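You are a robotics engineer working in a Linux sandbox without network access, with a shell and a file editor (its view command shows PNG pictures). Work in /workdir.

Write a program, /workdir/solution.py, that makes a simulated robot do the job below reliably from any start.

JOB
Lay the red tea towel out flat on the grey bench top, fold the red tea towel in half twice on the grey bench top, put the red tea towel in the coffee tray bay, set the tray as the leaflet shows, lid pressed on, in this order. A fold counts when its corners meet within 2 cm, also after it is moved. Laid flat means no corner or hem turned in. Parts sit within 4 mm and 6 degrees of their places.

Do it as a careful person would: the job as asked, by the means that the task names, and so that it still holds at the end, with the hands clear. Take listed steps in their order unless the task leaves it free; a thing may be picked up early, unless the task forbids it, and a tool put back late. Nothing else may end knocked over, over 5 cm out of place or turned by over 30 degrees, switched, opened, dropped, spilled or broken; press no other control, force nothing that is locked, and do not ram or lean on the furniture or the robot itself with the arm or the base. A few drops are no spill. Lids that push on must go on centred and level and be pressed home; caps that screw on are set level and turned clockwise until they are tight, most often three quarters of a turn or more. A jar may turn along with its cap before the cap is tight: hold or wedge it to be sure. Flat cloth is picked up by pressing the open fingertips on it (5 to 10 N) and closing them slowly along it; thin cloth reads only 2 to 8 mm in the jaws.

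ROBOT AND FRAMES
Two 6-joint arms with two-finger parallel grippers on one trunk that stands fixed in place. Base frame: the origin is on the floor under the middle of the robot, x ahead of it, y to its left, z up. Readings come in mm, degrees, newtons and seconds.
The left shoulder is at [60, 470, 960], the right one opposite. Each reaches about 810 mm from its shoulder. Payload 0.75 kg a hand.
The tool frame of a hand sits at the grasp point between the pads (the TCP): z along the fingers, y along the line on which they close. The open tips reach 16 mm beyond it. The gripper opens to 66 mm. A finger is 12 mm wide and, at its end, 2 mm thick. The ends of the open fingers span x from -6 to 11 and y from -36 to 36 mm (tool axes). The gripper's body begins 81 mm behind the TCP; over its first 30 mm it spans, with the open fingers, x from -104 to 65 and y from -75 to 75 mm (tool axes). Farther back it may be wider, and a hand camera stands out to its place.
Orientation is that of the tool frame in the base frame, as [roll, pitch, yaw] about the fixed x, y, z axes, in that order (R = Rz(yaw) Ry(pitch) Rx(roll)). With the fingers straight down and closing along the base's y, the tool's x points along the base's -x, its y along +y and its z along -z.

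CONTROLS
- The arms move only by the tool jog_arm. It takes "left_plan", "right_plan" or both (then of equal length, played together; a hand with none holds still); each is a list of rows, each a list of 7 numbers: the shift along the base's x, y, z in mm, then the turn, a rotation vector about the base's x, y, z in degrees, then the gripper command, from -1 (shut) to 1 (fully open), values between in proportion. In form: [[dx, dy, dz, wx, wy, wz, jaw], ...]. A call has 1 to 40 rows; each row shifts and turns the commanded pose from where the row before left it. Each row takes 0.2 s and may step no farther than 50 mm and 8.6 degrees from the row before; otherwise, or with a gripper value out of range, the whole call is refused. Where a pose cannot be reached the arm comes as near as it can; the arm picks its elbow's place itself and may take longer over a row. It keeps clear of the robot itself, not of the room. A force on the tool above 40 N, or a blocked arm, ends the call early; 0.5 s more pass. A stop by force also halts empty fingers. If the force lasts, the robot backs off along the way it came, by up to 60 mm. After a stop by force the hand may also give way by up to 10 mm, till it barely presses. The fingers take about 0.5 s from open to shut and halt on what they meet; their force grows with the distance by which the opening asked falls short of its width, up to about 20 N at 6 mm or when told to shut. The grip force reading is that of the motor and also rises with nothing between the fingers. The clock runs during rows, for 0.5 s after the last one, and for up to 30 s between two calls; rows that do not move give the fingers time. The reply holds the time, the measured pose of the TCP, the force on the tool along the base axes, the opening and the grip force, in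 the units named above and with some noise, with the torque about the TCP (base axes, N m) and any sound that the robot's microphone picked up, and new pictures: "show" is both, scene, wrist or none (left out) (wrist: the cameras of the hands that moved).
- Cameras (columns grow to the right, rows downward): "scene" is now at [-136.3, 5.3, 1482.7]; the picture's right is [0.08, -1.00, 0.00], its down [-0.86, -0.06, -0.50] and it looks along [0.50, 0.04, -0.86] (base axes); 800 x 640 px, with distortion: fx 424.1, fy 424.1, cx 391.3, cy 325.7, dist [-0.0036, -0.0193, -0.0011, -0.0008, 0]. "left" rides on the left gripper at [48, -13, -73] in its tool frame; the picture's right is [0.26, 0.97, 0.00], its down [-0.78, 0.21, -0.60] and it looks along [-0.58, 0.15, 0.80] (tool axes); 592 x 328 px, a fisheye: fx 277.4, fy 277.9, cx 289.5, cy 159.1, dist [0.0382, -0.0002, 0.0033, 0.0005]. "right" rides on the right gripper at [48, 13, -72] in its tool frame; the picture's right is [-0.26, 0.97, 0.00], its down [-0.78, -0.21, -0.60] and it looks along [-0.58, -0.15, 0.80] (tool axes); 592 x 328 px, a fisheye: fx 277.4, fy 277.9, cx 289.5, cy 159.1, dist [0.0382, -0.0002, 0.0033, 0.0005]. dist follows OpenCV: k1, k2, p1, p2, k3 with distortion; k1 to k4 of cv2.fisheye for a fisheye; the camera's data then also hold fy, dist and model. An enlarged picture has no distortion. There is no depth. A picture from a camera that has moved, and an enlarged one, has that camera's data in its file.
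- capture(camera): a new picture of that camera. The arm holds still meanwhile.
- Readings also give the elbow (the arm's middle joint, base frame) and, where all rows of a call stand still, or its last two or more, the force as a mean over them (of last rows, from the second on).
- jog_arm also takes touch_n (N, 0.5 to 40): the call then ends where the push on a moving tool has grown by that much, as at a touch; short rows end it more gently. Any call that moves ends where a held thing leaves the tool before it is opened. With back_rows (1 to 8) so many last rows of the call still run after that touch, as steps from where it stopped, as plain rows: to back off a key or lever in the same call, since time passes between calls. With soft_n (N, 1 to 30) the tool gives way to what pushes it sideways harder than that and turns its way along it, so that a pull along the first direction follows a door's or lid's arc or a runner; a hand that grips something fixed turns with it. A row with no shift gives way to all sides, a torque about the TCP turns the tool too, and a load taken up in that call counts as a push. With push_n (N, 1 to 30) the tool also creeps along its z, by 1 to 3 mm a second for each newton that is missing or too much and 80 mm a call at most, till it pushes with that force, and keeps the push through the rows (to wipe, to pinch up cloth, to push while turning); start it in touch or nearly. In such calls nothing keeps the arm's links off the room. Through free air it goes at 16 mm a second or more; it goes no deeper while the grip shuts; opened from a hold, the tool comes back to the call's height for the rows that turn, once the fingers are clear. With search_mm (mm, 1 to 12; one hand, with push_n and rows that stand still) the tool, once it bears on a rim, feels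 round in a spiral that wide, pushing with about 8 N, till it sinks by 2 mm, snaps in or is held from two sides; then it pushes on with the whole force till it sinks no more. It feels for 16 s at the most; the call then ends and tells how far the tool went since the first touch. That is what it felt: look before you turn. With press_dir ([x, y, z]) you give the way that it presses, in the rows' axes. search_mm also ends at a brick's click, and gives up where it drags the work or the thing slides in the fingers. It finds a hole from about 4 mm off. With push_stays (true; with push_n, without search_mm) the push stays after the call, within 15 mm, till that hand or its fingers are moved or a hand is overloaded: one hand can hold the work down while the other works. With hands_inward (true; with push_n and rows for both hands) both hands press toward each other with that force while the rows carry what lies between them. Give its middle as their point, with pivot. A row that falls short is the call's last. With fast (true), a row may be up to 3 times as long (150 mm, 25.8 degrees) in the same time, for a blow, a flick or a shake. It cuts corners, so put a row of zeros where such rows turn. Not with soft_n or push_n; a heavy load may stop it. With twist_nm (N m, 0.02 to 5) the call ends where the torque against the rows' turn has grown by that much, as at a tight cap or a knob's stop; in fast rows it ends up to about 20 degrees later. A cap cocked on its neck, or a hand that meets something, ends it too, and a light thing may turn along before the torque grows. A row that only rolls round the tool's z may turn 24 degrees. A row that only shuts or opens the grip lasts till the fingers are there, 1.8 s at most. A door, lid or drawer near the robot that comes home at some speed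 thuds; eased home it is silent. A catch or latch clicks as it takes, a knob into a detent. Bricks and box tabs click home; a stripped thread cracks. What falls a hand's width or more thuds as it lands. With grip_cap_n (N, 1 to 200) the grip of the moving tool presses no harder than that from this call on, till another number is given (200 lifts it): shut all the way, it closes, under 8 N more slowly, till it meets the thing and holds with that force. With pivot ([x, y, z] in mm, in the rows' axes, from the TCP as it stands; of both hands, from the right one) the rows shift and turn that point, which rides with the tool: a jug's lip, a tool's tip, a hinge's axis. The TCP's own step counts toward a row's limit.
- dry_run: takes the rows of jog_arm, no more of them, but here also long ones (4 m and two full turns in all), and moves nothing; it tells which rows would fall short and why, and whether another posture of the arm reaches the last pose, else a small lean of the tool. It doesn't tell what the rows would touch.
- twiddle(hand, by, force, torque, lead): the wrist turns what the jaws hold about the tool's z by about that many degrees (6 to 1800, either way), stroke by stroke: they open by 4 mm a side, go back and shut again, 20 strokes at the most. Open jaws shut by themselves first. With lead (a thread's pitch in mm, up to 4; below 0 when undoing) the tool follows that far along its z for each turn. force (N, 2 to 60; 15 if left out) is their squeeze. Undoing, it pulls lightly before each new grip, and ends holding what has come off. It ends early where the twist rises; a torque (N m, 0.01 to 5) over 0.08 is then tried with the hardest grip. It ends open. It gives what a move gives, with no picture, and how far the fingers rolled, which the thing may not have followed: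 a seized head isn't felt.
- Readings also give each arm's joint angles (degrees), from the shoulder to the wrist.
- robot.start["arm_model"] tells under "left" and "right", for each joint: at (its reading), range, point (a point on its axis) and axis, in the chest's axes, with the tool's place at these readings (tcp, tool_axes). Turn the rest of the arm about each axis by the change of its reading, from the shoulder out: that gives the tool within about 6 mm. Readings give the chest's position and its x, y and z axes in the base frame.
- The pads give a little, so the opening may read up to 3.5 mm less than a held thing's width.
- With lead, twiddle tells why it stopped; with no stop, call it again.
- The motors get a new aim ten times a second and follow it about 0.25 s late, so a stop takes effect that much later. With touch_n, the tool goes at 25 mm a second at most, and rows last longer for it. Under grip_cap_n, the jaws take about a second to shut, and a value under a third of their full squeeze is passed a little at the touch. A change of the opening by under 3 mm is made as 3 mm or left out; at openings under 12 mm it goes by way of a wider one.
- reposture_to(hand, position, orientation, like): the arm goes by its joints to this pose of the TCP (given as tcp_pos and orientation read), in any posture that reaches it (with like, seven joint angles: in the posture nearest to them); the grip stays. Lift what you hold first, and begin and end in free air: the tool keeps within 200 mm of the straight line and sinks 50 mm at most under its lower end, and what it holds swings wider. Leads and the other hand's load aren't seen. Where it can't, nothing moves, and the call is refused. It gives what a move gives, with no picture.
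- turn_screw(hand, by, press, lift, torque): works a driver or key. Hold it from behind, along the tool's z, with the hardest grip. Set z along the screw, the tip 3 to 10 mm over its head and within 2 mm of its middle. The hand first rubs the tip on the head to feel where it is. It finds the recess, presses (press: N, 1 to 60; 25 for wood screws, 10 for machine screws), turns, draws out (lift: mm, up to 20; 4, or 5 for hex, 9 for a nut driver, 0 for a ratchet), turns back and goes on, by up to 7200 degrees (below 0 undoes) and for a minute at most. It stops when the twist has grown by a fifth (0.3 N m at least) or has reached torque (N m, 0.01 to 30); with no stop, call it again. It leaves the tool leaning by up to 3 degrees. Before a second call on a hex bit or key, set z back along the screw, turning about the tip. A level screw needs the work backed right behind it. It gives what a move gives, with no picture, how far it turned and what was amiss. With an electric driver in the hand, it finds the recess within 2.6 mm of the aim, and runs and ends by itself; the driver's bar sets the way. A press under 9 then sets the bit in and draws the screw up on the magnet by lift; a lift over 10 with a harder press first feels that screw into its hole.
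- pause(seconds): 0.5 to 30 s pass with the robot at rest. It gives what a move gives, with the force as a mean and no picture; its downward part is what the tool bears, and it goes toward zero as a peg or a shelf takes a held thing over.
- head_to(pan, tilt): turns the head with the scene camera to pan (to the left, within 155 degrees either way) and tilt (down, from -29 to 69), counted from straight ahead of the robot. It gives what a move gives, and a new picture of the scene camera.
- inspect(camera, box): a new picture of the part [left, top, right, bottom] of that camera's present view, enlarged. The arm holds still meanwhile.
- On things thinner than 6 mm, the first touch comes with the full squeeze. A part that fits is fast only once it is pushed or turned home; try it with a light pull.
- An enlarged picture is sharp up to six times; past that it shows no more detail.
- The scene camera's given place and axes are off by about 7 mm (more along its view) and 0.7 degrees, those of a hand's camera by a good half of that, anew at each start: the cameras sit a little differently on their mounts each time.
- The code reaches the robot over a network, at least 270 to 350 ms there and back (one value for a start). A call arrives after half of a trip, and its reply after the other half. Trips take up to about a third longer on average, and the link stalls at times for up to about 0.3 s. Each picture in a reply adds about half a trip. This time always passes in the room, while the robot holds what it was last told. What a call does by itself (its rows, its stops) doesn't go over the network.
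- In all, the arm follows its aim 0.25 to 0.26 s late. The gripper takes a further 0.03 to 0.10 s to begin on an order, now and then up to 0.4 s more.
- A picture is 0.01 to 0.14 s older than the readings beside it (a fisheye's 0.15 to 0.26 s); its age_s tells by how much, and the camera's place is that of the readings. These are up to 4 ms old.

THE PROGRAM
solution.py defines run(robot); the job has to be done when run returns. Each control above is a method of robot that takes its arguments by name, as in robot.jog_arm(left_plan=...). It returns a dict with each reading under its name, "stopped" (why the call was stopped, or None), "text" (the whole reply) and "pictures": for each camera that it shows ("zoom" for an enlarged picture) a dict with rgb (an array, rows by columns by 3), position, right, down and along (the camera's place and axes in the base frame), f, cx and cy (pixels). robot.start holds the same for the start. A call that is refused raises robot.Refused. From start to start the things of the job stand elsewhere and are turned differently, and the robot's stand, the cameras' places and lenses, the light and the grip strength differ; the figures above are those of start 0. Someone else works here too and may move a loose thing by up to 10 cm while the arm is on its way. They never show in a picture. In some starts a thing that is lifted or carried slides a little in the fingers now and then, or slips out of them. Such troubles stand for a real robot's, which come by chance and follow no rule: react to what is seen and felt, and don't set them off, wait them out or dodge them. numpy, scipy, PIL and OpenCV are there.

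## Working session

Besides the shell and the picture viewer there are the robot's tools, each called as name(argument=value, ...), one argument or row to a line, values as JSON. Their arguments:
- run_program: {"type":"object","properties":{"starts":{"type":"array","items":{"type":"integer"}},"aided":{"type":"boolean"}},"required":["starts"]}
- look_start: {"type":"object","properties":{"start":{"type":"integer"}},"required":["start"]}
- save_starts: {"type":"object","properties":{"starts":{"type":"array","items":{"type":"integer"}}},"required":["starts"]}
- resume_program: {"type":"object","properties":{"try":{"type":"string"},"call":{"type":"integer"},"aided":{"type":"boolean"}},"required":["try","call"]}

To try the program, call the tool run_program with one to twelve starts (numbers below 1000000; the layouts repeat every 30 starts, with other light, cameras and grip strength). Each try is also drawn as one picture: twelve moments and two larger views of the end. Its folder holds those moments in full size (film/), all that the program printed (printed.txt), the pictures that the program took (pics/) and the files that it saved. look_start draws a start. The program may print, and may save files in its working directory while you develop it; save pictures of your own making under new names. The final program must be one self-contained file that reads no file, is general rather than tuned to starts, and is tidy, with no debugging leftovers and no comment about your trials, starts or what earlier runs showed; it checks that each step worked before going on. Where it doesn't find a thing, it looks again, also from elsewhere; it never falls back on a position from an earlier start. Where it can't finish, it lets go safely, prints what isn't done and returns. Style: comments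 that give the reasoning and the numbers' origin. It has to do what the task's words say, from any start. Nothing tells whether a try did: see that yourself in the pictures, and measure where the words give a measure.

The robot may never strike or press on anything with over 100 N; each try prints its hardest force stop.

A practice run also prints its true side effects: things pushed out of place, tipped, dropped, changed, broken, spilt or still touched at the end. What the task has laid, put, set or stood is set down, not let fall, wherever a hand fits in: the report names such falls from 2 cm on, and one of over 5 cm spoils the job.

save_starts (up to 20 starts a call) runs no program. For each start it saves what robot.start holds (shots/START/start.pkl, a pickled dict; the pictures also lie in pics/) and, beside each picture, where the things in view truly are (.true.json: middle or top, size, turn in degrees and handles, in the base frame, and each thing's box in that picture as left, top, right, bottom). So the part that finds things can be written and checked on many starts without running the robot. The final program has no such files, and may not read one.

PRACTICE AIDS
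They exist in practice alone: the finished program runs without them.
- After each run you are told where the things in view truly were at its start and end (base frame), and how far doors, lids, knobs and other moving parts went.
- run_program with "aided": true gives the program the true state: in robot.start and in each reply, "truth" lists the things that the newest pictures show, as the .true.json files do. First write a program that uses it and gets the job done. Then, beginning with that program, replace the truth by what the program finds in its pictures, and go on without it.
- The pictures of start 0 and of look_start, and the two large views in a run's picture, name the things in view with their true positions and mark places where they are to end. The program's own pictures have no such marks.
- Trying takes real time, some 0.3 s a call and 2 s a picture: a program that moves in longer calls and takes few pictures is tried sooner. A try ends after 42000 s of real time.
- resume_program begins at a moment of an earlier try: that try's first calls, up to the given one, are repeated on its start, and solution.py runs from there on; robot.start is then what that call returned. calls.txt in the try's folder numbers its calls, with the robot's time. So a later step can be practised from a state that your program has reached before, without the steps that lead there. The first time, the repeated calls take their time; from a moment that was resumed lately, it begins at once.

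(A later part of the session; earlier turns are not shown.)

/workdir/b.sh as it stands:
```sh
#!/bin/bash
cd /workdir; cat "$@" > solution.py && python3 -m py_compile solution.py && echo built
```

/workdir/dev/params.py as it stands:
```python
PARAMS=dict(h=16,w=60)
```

View /workdir/tmp/m.png

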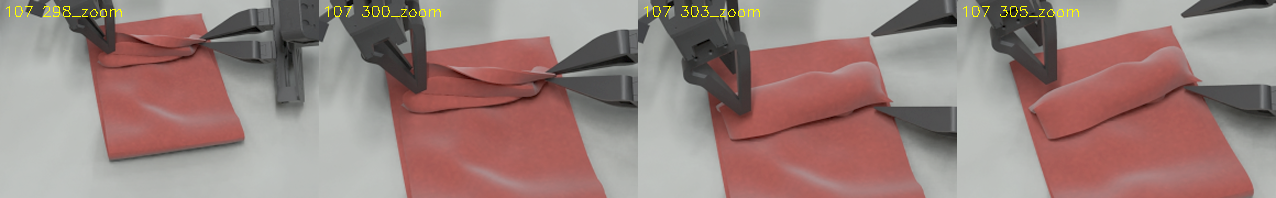

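```bash
cd /workdir; wc -l dev/*.py; cat bt.sh bp.sh
```

```text
   214 dev/cloth.py
   369 dev/core.py
   311 dev/crock.py
    77 dev/dbg.py
     6 dev/e.py
     7 dev/e1.py
     4 dev/e2.py
    12 dev/e3.py
     9 dev/e4.py
     4 dev/e5.py
    11 dev/e6.py
     9 dev/e7.py
    13 dev/e_play.py
    10 dev/e_x.py
   150 dev/fit.py
   197 dev/fold.py
   155 dev/lay.py
   163 dev/lib0.py
     1 dev/params.py
    86 dev/pinch.py
   196 dev/see.py
   214 dev/spread.py
   115 dev/things.py
   169 dev/towel.py
   150 dev/towel_old.py
    46 dev/vis.py
     5 dev/wrap.py
  2703 total
cd /workdir; ./b.sh dev/core.py dev/fit.py dev/things.py dev/see.py dev/cloth.py dev/spread.py $(ls dev/fold.py 2>/dev/null) dev/crock.py dev/dbg.py dev/${1:-e1}.py dev/wrap.py
cd /workdir; echo "PARAMS=dict($2)" > dev/params.py; ./b.sh dev/core.py dev/fit.py dev/things.py dev/see.py dev/cloth.py dev/spread.py dev/fold.py dev/crock.py dev/dbg.py dev/params.py dev/$1.py dev/wrap.py
```

```bash
cd /workdir; cat dev/fold.py
```

```text
# ---------------------------------------------------------------------------
# Folding
# ---------------------------------------------------------------------------

def far_corners(bot, hems, guess, ahead, width):
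    """For each hand the corner on which it is to lay its own, and the heading of that end."""
    end, ahead = find_end(bot.zoom(at_height(guess - 50 * toward(ahead), BENCH), 150 + width / 2.5), guess, ahead, width)
    v = toward(ahead + 90)
    return {arm: Hem(end + arm.side * width / 2 * v, -arm.side * v, -toward(ahead), hem.along + 1, hem.depth)
            for arm, hem in hems.items()}, ahead


def come_down(bot, pair, corners, ahead, lean, steps, reach=20):
    """Bring each hand toward its corner by steps of (mm short, height), aiming anew by its own camera between them."""
    Rs = {arm: pair.pose(arm, at_height(corner.corner, BENCH + 22), ahead, lean)[1] for arm, corner in corners.items()}
    for k, (short, height) in enumerate(steps):
        if k:
            L('   aim',*[corner.align(arm.look(), reach)[:2] for arm, corner in corners.items()])
        bot.move({arm: [(at_height(corner.grasp - short * toward(ahead), BENCH + height) - Rs[arm] @ TIPS, Rs[arm])]
                  for arm, corner in corners.items()}, step=9)
        keep(*corners)
    L('   lean',*[(a.R[:,2]@about_z(ahead))[:2]*57.3 for a in corners])


def roll_crease(bot, corners, mapped, ahead, half):
    """Edge each hand forward until its end of the crease has rolled to the middle of the cloth.

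    A pinch takes more or less cloth, by 2 cm. The crease tells how much, since it moves on in jumps of 21 mm,
    and for a pinch of the usual depth the last jump comes 37 mm short of the corner."""
    u, limits = toward(ahead), {}
    moving, middle = list(corners), sum(corner.corner for corner in mapped.values()) / 2 - half * u
    while moving:
        view = bot.zoom(at_height(middle, BENCH), 270); o=''
        for arm in list(moving):
            short, below = (corners[arm].grasp - arm.tips) @ u, mapped[arm].to_crease(view); o+=' | %s s%.0f z%.0f B%d'%(arm.name[0],short,arm.tips[2]-740,below)
            if below < limits.setdefault(arm, np.clip(below - 10, half + 5, half + 11)) or short < 26:
                corners[arm].depth += min(short, 60) - 37
                moving.remove(arm)
        L(_n[0],o,*(['  T',(globals()['corners'](bot)@u).round(),globals()['corners'](bot)[:,2]-740] if 'truth' in bot.now else []))
        if moving and bot.rows({arm: [[*(2 * u), 0, 0, 0, arm.jaw]] * 3 for arm in moving})["stopped"]:
            raise Undone("the fold was hindered")


def first_fold(bot, site, sheet):
    """Turn the near long hem over onto the far one. Lifting it also draws the far one within reach."""
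    flat_piece = Piece(sheet, 0)
    ahead, u = flat_piece.ahead, flat_piece.u
    pair, hems = take_near_hem(bot, sheet); L(_n[0],'HELD 1')
    start = flat(bot.left.tips + bot.right.tips) / 2
    foot = vec(max(285, site.edge + 25), start[1], BENCH)
    pair.go((at_height(start, BENCH + 50), ahead, 0), (foot + 5 * u + 85 * UP, ahead, -10), (foot + 135 * UP, ahead, -21),
            (foot + 20 * u + 122 * UP, ahead, -28), step=12)
    corners, ahead = far_corners(bot, hems, foot + 215 * u, ahead, LENGTH)
    mapped = copy.deepcopy(list(corners.values()))
    pair.go((foot + 65 * u + 100 * UP, ahead, -35), step=12)
    come_down(bot, pair, corners, ahead, -35, [(85, 75), (62, 60)], 35)
    roll_crease(bot, corners, dict(zip(corners, mapped)), ahead, WIDTH / 2)
    come_down(bot, pair, corners, ahead, -35, [(19, 60), (10, 42), (2, 25)]); bot.zoom(at_height(foot+130*u,740),270); pf(bot,'low')
    let_down(bot, hems)
    return Piece(site.towel(), ahead + 90)


def end_grip(arm, ahead, lean=30):
    """The hands lean apart, 60 degrees between them, to fit side by side at the strip's end."""
    return leaning(down(ahead + 90 * arm.side), -arm.side * toward(ahead + 90), lean)


def end_pinch(arm, corner, ahead):
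    return Hem(corner, -arm.side * toward(ahead + 90), toward(ahead), 23, 32) if arm.side > 0 else Hem(corner, -arm.side * toward(ahead + 90), toward(ahead), P.get('along',25), P.get('depth',36))


def end_grips(bot, spot, ahead):
    """The left hand leans away from its own shoulder, and so less where that would straighten its wrist."""
    for lean in range(30, 15, -2):
        R = end_grip(bot.left, ahead, lean)
        if bot.left.joints(at_height(spot, BENCH) - R @ TIPS, R)[4] > 15:
            break
    return {bot.left: R, bot.right: end_grip(bot.right, ahead, 60 - lean)}


def strip_place(bot, site):
    """The near end and the heading with most room for the strip, which has to point between leaflet and tray."""
    leaflet = placed(line((0, -210, 0), (0, 210, 0), 3)[:, :, :].reshape(-1, 3), site.leaflet)
    tray = placed(line((-128, -185, 0), (128, -185, 0), 3).reshape(-1, 3), site.tray)

    def room(place):
        near, ahead = vec(*place[:2], 0), place[2]
        local = abs((np.vstack([leaflet, tray]) - near - LENGTH / 2 * toward(ahead)) @ about_z(ahead))[:, :2] - (LENGTH / 2, WIDTH / 4)
        gaps = [np.where(local.max(1) > 0, np.hypot(*local.clip(0).T), local.max(1)).min()]
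        for arm in (bot.left, bot.right):
            hem, R = end_pinch(arm, near + arm.side * WIDTH / 4 * toward(ahead + 90), ahead), end_grip(arm, ahead)
            tips = at_height(hem.spot, BENCH)
            gaps += [hem.corner[0] - site.edge, 10 + clearance(arm, tips - R @ TIPS, R, FULL_WIDTH, [], site.leaflet),
                     680 - dist(tips, arm.shoulder)]
        return min(*gaps, 35) - 0.25 * abs(ahead - 30) - 0.05 * dist(near, (345, 0))
    best = max(lattice(range(320, 421, 10), range(-70, 141, 10), range(20, 56, 5)), key=room); L('   place',best,'%.0f'%room(best))
    return vec(*best[:2], 0), best[2]


def slew(bot, site, strip):
    """Turn the strip on the bench until one end points at the robot, where both hands reach it."""
    near, ahead = strip_place(bot, site)
    middle, half = near + LENGTH / 2 * toward(ahead), LENGTH / 2 - 40
    drag(bot, {arm: [strip.middle + t * (middle - strip.middle)    # drawn apart a little, so that it stays smooth
                     + arm.side * (half + 3 * (t > 0)) * toward(strip.ahead + t * (ahead - strip.ahead)) for t in np.linspace(0, 1, 10)]
               for arm in (bot.left, bot.right)})
    return Piece(site.towel(), ahead)


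def second_fold(bot, site, strip):
    """Turn the strip's near end over onto its far one, swinging it round toward straight ahead on the way."""
    arms, was = (bot.left, bot.right), strip.ahead
    hems = {arm: end_pinch(arm, corner.point, was) for arm, corner in zip(arms, strip.spread.quad(was))}
    pinch(bot, hems, end_grips(bot, hems[bot.left].spot, was),P.get('thick',.2),P.get('bias',0)); L(_n[0],'HELD 2'); pf(bot,'held')
    bot.move({arm: [(arm.p + 35 * UP, None)] for arm in arms}, step=14)
    pair = Pair(bot, dist(bot.left.tips, bot.right.tips), {arm: end_grip(arm, 0) for arm in arms})
    start, ahead = flat(bot.left.tips + bot.right.tips) / 2, max(0, was - 35)
    u, rise = toward(ahead), LENGTH / 2 - 28
    foot = vec(max(280, site.edge + 25), start[1] - 10, BENCH)
    # The crease of doubled cloth stays where the highest lift puts it, so it is laid back and down before going over.
    pair.go((at_height((start + foot) / 2, BENCH + 0.7 * rise), (2 * was + ahead) / 3, -7),
            (foot + (rise + 58) * UP, ahead, -13), (foot - 25 * u + (rise + 12) * UP, ahead, -18),
            (foot - 28 * u + (rise - 22) * UP, ahead, -18), step=14)
    corners, ahead = far_corners(bot, hems, foot + LENGTH / 2 * toward(ahead + 12), ahead + 12, strip.width)
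    for corner in corners.values():
        corner.depth -= 6
    end, u = sum(corner.grasp for corner in corners.values()) / 2, toward(ahead)
    pair.go(*[(at_height(end - (5 + short * rise) * u, BENCH + height * rise), ahead, -22)
              for short, height in ((0.85, 0.8), (0.55, 0.55))], step=11)
    come_down(bot, pair, corners, ahead, -22, [(52, 55), (24, 38), (9, 24)]); bot.zoom(at_height(end-80*u,750),170); pf(bot,'low'); L('ahead',ahead)
    let_down(bot, arms)
    return Piece(site.towel(), ahead)


def let_down(bot, arms):
    bot.move({arm: [(arm.p, None)] for arm in arms}, width=34)
    bot.call("pause", seconds=0.5)
    bot.move({arm: [(arm.p - 50 * arm.R[:, 2], None)] for arm in arms}, step=12)
    park(bot, *arms)


# ---------------------------------------------------------------------------
# Into the bay
# ---------------------------------------------------------------------------

def carry_pinch(packet):
    """The middle of the open end, deep enough to catch all four layers."""
    return Hem(packet.middle + packet.length / 2 * packet.u + packet.width / 2 * packet.v, -packet.v, -packet.u, packet.width / 2 + 4, 48)


def sight_bay(bot, site):
    """Hold the empty hand over the bay and find where it truly is there."""
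    arm, bay = bot.left, placed(BAY, site.tray)
    sight, R = Sight(arm), down(site.tray[2] + 90)
    arm.move(*travel(arm, at_height(bay + vec(30, 0, 0), 850), R), width=FULL_WIDTH, step=45)
    for _ in range(3):
        v=sight.look(placed(np.concatenate([TRAY_EDGES, TRAY_FOOT]), site.tray), bay).view; dbg(drawn(v,placed(np.concatenate([TRAY_EDGES, TRAY_FOOT]), site.tray)))
        if sight.sure:
            return sight.offset
    return np.zeros(3)


def put_in_bay(bot, site, packet):
    """Carry the packet by its open end, where the fingers keep the corners together, and draw it down into the bay."""
    arm = bot.left
    for _ in range(3):
        spot = carry_pinch(packet).spot
        shift = vec(min(0, max(440, site.edge + 215) - spot[0]), min(115, site.tray[1] - 290) - spot[1], 0)
        if dist(spot, arm.shoulder) < 560 or np.linalg.norm(shift) < 20:
            break
        drag(bot, {arm: packet.middle + 12 * unit(shift) + np.linspace(np.zeros(3), shift, 10)})
        packet = Piece(site.towel(), packet.ahead); pf(bot,'dragged')
    bay, ahead = placed(BAY, site.tray) - flat(sight_bay(bot, site)), site.tray[2]; L(_n[0],'BAY',bay)
    pinch(bot, {arm: carry_pinch(packet)}, thick=3, bias=0.7, tries=1); L(_n[0],'HELD 3'); bot.zoom(arm.tips,160); pf(bot,'held')
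    start, R = at_height(arm.tips, BENCH), arm.R
    arm.move(*[reaching(arm, start - back * packet.u + z * UP, R) for back, z in ((20, 90), (90, 190), (110, 245))], step=15)
    def over(*offsets):
        return [reaching(arm, bay + x * toward(ahead) + z * UP, down(ahead + 90)) for x, z in offsets]
    arm.move(*over((-150, 240), (-150, 190)), step=25); bot.zoom(bay+80*UP,260); pf(bot,'over')
    keep(arm)
    arm.move(*over((-80, 160), (0, 105), (40, 50), (50, 26)), step=10); bot.zoom(bay+40*UP,200); pf(bot,'in'); L(_n[0],'IN')
    arm.grip(16)
    bot.call("pause", seconds=0.5)
    arm.move((arm.p + 25 * toward(ahead), None), (arm.p + 25 * toward(ahead) + 60 * UP, None), step=8)
    park(bot, arm); bot.zoom(bay,150); pf(bot,'BAYED')


def bring_tray_back(bot, site):
    """Each hand draws the tray as far as it reaches. It stops 12 mm short, for the finger between it and the board."""
    for _ in range(5):
        site.see_tray()
        if dist(site.tray, site.home) < 30:
            return
        arm = bot.left if site.tray[1] > 230 else bot.right
        site.pull_tray(arm, -1, 185 if arm is bot.left else site.home[1] + 12)
        park(bot, arm)
    raise Undone("the tray would not slide back")
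```

```bash
cd /workdir; cat dev/cloth.py
```

```text
# ---------------------------------------------------------------------------
# Handling cloth
# ---------------------------------------------------------------------------

PRESS = dict(push_n=6, press_dir=[0, 0, -1])
AHEAD = vec(1, 0, 0)


def holding(arm):
    """Empty jaws shut to 0.0 mm, or stop short of that with no force. One layer of cloth reads 1 to 2 mm."""
    return arm.jaw < -0.9 and arm.width > 0.3 and arm.bot.now[arm.name + "_grasp_force"] > 0.8


def keep(*arms):
    if not all(map(holding, arms)):
        L('   widths',[a.width for a in arms])
        raise Undone("the towel left the fingers")


def travel(arm, p, R, height=880):
    """A way to a pose: straight up to a height that clears everything on the bench, across, and down."""
    start = at_height(arm.p, max(arm.p[2], height)), arm.R
    return [start, *arm.arc(at_height(p, max(p[2], height)), R, start=start), (p, R)]


def reaching(arm, tips, R):
    """The pose with the fingertips at a point, swung outward from R only as far as the reach demands."""
    for lean in range(0, 60, 3):
        Q = leaning(R, toward(arm.bearing(tips)), lean)
        roll = arm.joints(tips - Q @ TIPS, Q)[5]
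        Q = Q @ about_z(np.clip(roll, -165, 165) - roll)
        if arm.reaches(tips - Q @ TIPS, Q):
            break
    return tips - Q @ TIPS, Q


def upright(arm, spot, closing, tilts=(-9, 6), side=None):
    """Fingers closing along a level direction, leaning about it only as far as the reach demands."""
    if side is None:
        side = max(heading(closing) + vec(90, -90), key=lambda side: abs(wrap(side - arm.bearing(spot))))
    outward = toward(side) * np.sign(toward(side) @ (spot - arm.shoulder))
    for lean in range(0, 46, 3):
        R = leaning(down(side), outward, lean)
        if all(arm.reaches(at_height(spot, BENCH - 4) - TIP * R[:, 2], leaning(R, closing, tilt)) for tilt in tilts):
            return R
    raise Undone("it lies out of reach")


def park(bot, *arms):
    """Take hands to the sides, out of the head's view."""
    ways = {}
    for arm in arms:
        p = vec(300, 680 * arm.side, 1040)
        ways[arm] = travel(arm, p, arm.radial(p, 90, np.clip(arm.joints(arm.p, arm.R)[5], -90, 90)), 900)
    bot.move(ways, step=48, twist=8.4)


def try_pinch(bot, hems, Rs, thick, bias):
    Rs = dict(Rs); PRESS=dict(push_n=P.get('push',6), press_dir=[0, 0, -1])

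    def over(arm, height, tilt=0):
        R = leaning(Rs[arm], hems[arm].inward, tilt)
        return at_height(hems[arm].spot, height) - R @ TIPS, R
    bot.move({arm: travel(arm, *over(arm, BENCH + 45, -9), 880 if dist(arm.tips, hem.spot) > 50 else 0)
              for arm, hem in hems.items()}, width=FULL_WIDTH, step=45)
    touch, plans = {}, {}
    for arm, hem in hems.items():
        arm.calibrate()
        f=hem.align(arm.look(), 32); hem.f=f
    for arm, hem in hems.items():
        # The hand's true lean is off by some degrees, and a finger that hovers catches nothing. So it lands
        # on its inner finger and rolls over until the torque tells that the outer one bears too.
        arm.move(over(arm, BENCH + 25, -9), over(arm, BENCH + 13, -9), step=12, width=hem.width + 6)
        arm.rows(still(arm, 6), **PRESS)
        arm.rows([[0, 0, 0, *(0.8 * np.cross(hem.inward, UP)), arm.jaw]] * 23, twist_nm=0.15, **PRESS)
        hem.lv=rotation_vector(arm.R@Rs[arm].T)@np.cross(hem.inward,UP)
        Rs[arm], touch[arm] = arm.R, arm.tips[2]
        arm.move((arm.p + 20 * UP, None), over(arm, touch[arm] + 14), step=12, width=hem.width)
    for arm, hem in hems.items():
        slope = Rs[arm][2, 1] * flat(Rs[arm][:, 1])
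        f=hem.align(arm.look(), 25, lambda p: touch[arm] + (p - arm.tips) @ slope)
        arm.settle(*over(arm, touch[arm] + 6), step=8); L('    ',arm.name[0],'shift',hem.f[:2],f[:2],'level %.1f z %.0f'%(hem.lv,touch[arm]),'off',arm.p-over(arm,touch[arm]+6)[0])
        # Closing, the hand follows so that the inner finger keeps its place, and rolls to keep the outer one down.
        widths = np.append(np.linspace(arm.width, 12, 7), [0, 0, 0])
        rolls = np.diff(np.degrees(thick / np.maximum(widths, 14))) + bias * (np.arange(9) == 0)
        plans[arm] = still(arm, 8) + [[*(less / 2 * hem.inward), *(roll * np.cross(hem.inward, UP)), jaw_for(width)]
                                      for less, roll, width in zip(-np.diff(widths), rolls, widths[1:])]
    bot.rows(plans, **PRESS); w=[a.width for a in hems]; [a.look() for a in hems]
    bot.move({arm: [(arm.p + 30 * UP, None)] for arm in hems}, step=8); L(_n[0],'  pinched',w,[(a.width,bot.now[a.name+'_grasp_force']) for a in hems]); [held(a,hems[a]) for a in hems]


def pinch(bot, hems, Rs=None, thick=0.2, bias=0.0, tries=3):
    """Pinch the cloth, {arm: Hem}, and raise it a little. A hand that comes up empty tries again further in."""
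    Rs = Rs or {arm: upright(arm, hem.spot, hem.inward) for arm, hem in hems.items()}
    for _ in range(tries):
        try_pinch(bot, hems, Rs, thick, bias)
        hems = {arm: hem for arm, hem in hems.items() if not holding(arm)}
        if not hems:
            return
        for hem in hems.values():
            hem.depth += 4
    raise Undone("the cloth could not be pinched")


class Pair:
    """Both hands on one edge of the towel, moved as one."""

    def __init__(self, bot, span, Rs):
        """`Rs` are the hands' orientations for when the edge runs from right to left."""
        self.bot, self.span, self.Rs, self.arms = bot, span, Rs, (bot.left, bot.right)

    def pose(self, arm, tips, ahead, lean):
        return reaching(arm, tips, leaning(about_z(ahead) @ self.Rs[arm], toward(ahead), lean))

    def go(self, *way, **how):
        """Waypoints are (the middle between the fingertips, the heading square to the edge, the lean along it)."""
        self.bot.move({arm: [self.pose(arm, middle + arm.side * self.span / 2 * toward(ahead + 90), ahead, lean)
                             for middle, ahead, lean in way] for arm in self.arms}, **how)
        keep(*self.arms)


def drag(bot, paths):
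    """Slide the towel under the shut fingertips, {arm: ten points}. Its layers cling to each other more than to the bench."""
    def pose(arm, p, z):
        return reaching(arm, at_height(p, z), leaning(down(arm.bearing(p) + 180), toward(arm.bearing(p)), 12))
    lightly = dict(PRESS, push_n=3)
    bot.move({arm: travel(arm, *pose(arm, path[0], BENCH + 40)) for arm, path in paths.items()}, width=0, step=45)
    bot.move({arm: [pose(arm, path[0], BENCH + 12)] for arm, path in paths.items()}, step=10)
    bot.rows({arm: still(arm, 8) for arm in paths}, **lightly)
    for k in (1, 4, 7):
        bot.move({arm: [pose(arm, p, arm.tips[2]) for p in path[k:k + 3]] for arm, path in paths.items()}, step=4, **lightly)
    bot.move({arm: [(arm.p + 45 * UP, None)] for arm in paths}, step=12)
    park(bot, *paths)


def comb_out(bot, arms, way, length):
    """Open just enough to let the cloth run, and stroke its edge flat in leaving."""
    bot.move({arm: [(arm.p, None)] for arm in arms}, width=16)
    bot.call("pause", seconds=0.5)
    bot.move({arm: [reaching(arm, arm.tips + step, arm.R) for step in
                    (0.45 * length * way - 6 * UP, length * way - 8 * UP, length * way + 30 * UP)] for arm in arms}, step=8)


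def hang(bot, holder, twist):
    """Hold the towel up so that its lowest corner is at a handy height, and return about where that is."""
    def hold(z):
        p = vec(350, 30 * holder.side, z)
        holder.swing(p, about_z(twist * holder.side) @ holder.radial(p, (1400 - z) * 0.18), step=25)
        bot.call("pause", seconds=1)
        keep(holder)
    hold(1400)
    below = holder.p[2] - neck(bot.zoom(at_height(holder.p, 1120), 440), holder.p)[2]
    hold(np.clip(1150 + below, 1340, 1480))
    return at_height(holder.p, max(holder.p[2] - below, 1020))


def catch_pose(arm, p):
    return about_z(-20 * arm.side) @ arm.radial(p, -25, 180)


def wait_pose(arm):
    p = at_height(arm.shoulder + 420 * toward(-38 * arm.side), 1150)
    return p, catch_pose(arm, p)


def neck(view, near):
    """The middle of the hanging towel 20 mm above its lowest point, on the upright plane through `near`."""
    points = hanging_outline(view, near)
    low, across = lowest(points), np.cross(UP, unit(flat(near - view.position)))
    band = (points[(np.abs(points[:, 2] - low[2] - 20) < 3) & (np.hypot(*(points - low)[:, :2].T) < 60)] - low) @ across
    return low + 20 * UP + across * (band.min(initial=20) + band.max(initial=-20)) / 2


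def catch(bot, arm, holder, twist, deeper):
    """Take the lowest corner of the hanging towel. Returns how far below the holder it hung, or 0."""
    spot = hang(bot, holder, twist)
    plumb = holder.p; z0=spot[2]
    R = catch_pose(arm, spot)
    ahead = unit(flat(R[:, 2]))
    across = np.cross(UP, ahead)
    # The hand's true place is centimetres off up here, so it goes by its own camera: four looks from
    # side to side, of which only those count that show the corner between the fingers.
    origins, rays = [], []
    for k in range(9):
        arm.go(spot - 110 * ahead + (0, 25, -42, 42)[len(rays)] * across - 30 * UP, R, width=FULL_WIDTH)
        view = arm.look()
        seen = neck(view, spot)
        if abs((view.position + 95 * unit(seen - view.position) - arm.p) @ R[:, 1]) < 27 and abs(seen[2] - spot[2]) < 45:
            origins.append(view.position)
            rays.append(unit(seen - view.position))
            seen, miss = meet(origins, rays) if len(rays) > 1 else (seen, 0)
        spot = np.clip(seen, at_height(plumb - 130, 990), plumb + (130, 130, -90))
        if len(rays) == 4:
            break
    arm.go(spot - 50 * ahead - 42 * UP, R)
    grasp = neck(arm.look(), spot) + deeper * ahead
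    arm.move((grasp - 45 * UP - 30 * ahead, R), (grasp - 45 * UP, R), (grasp - 15 * UP, R), step=20)
    arm.go(grasp, R, step=8)
    arm.grip(0); arm.look(); C=corners(bot); L(_n[0],'  catch',arm.name[0],'z0 %.0f'%z0,spot,'k %d miss %.1f len %.0f w %.1f'%(k,miss,plumb[2]-spot[2],arm.width),'true d',np.sort(np.linalg.norm(C-holder.p,axis=1)).round(),np.linalg.norm(C-arm.p,axis=1).min().round())
    if holding(arm):
        return plumb[2] - spot[2]
    arm.grip(FULL_WIDTH)
    arm.go(spot - 110 * ahead - 50 * UP, R)
    return 0


def hand_over(bot, holder, taker):
    """The holder lets go, beside the other hand so that the towel falls clear of it."""
    high, low = vec(360, 110 * holder.side, 1300), vec(360, 110 * taker.side, 1200)
    bot.move({holder: holder.arc(high, holder.radial(high, 30)), taker: taker.arc(low, taker.radial(low, 35, 60 * taker.side))})
    holder.grip(FULL_WIDTH)
    holder.go(holder.p - 90 * toward(holder.bearing(high)))
    p = vec(380, 60 * taker.side, 1320)
    taker.swing(p, taker.radial(p, 20))
```

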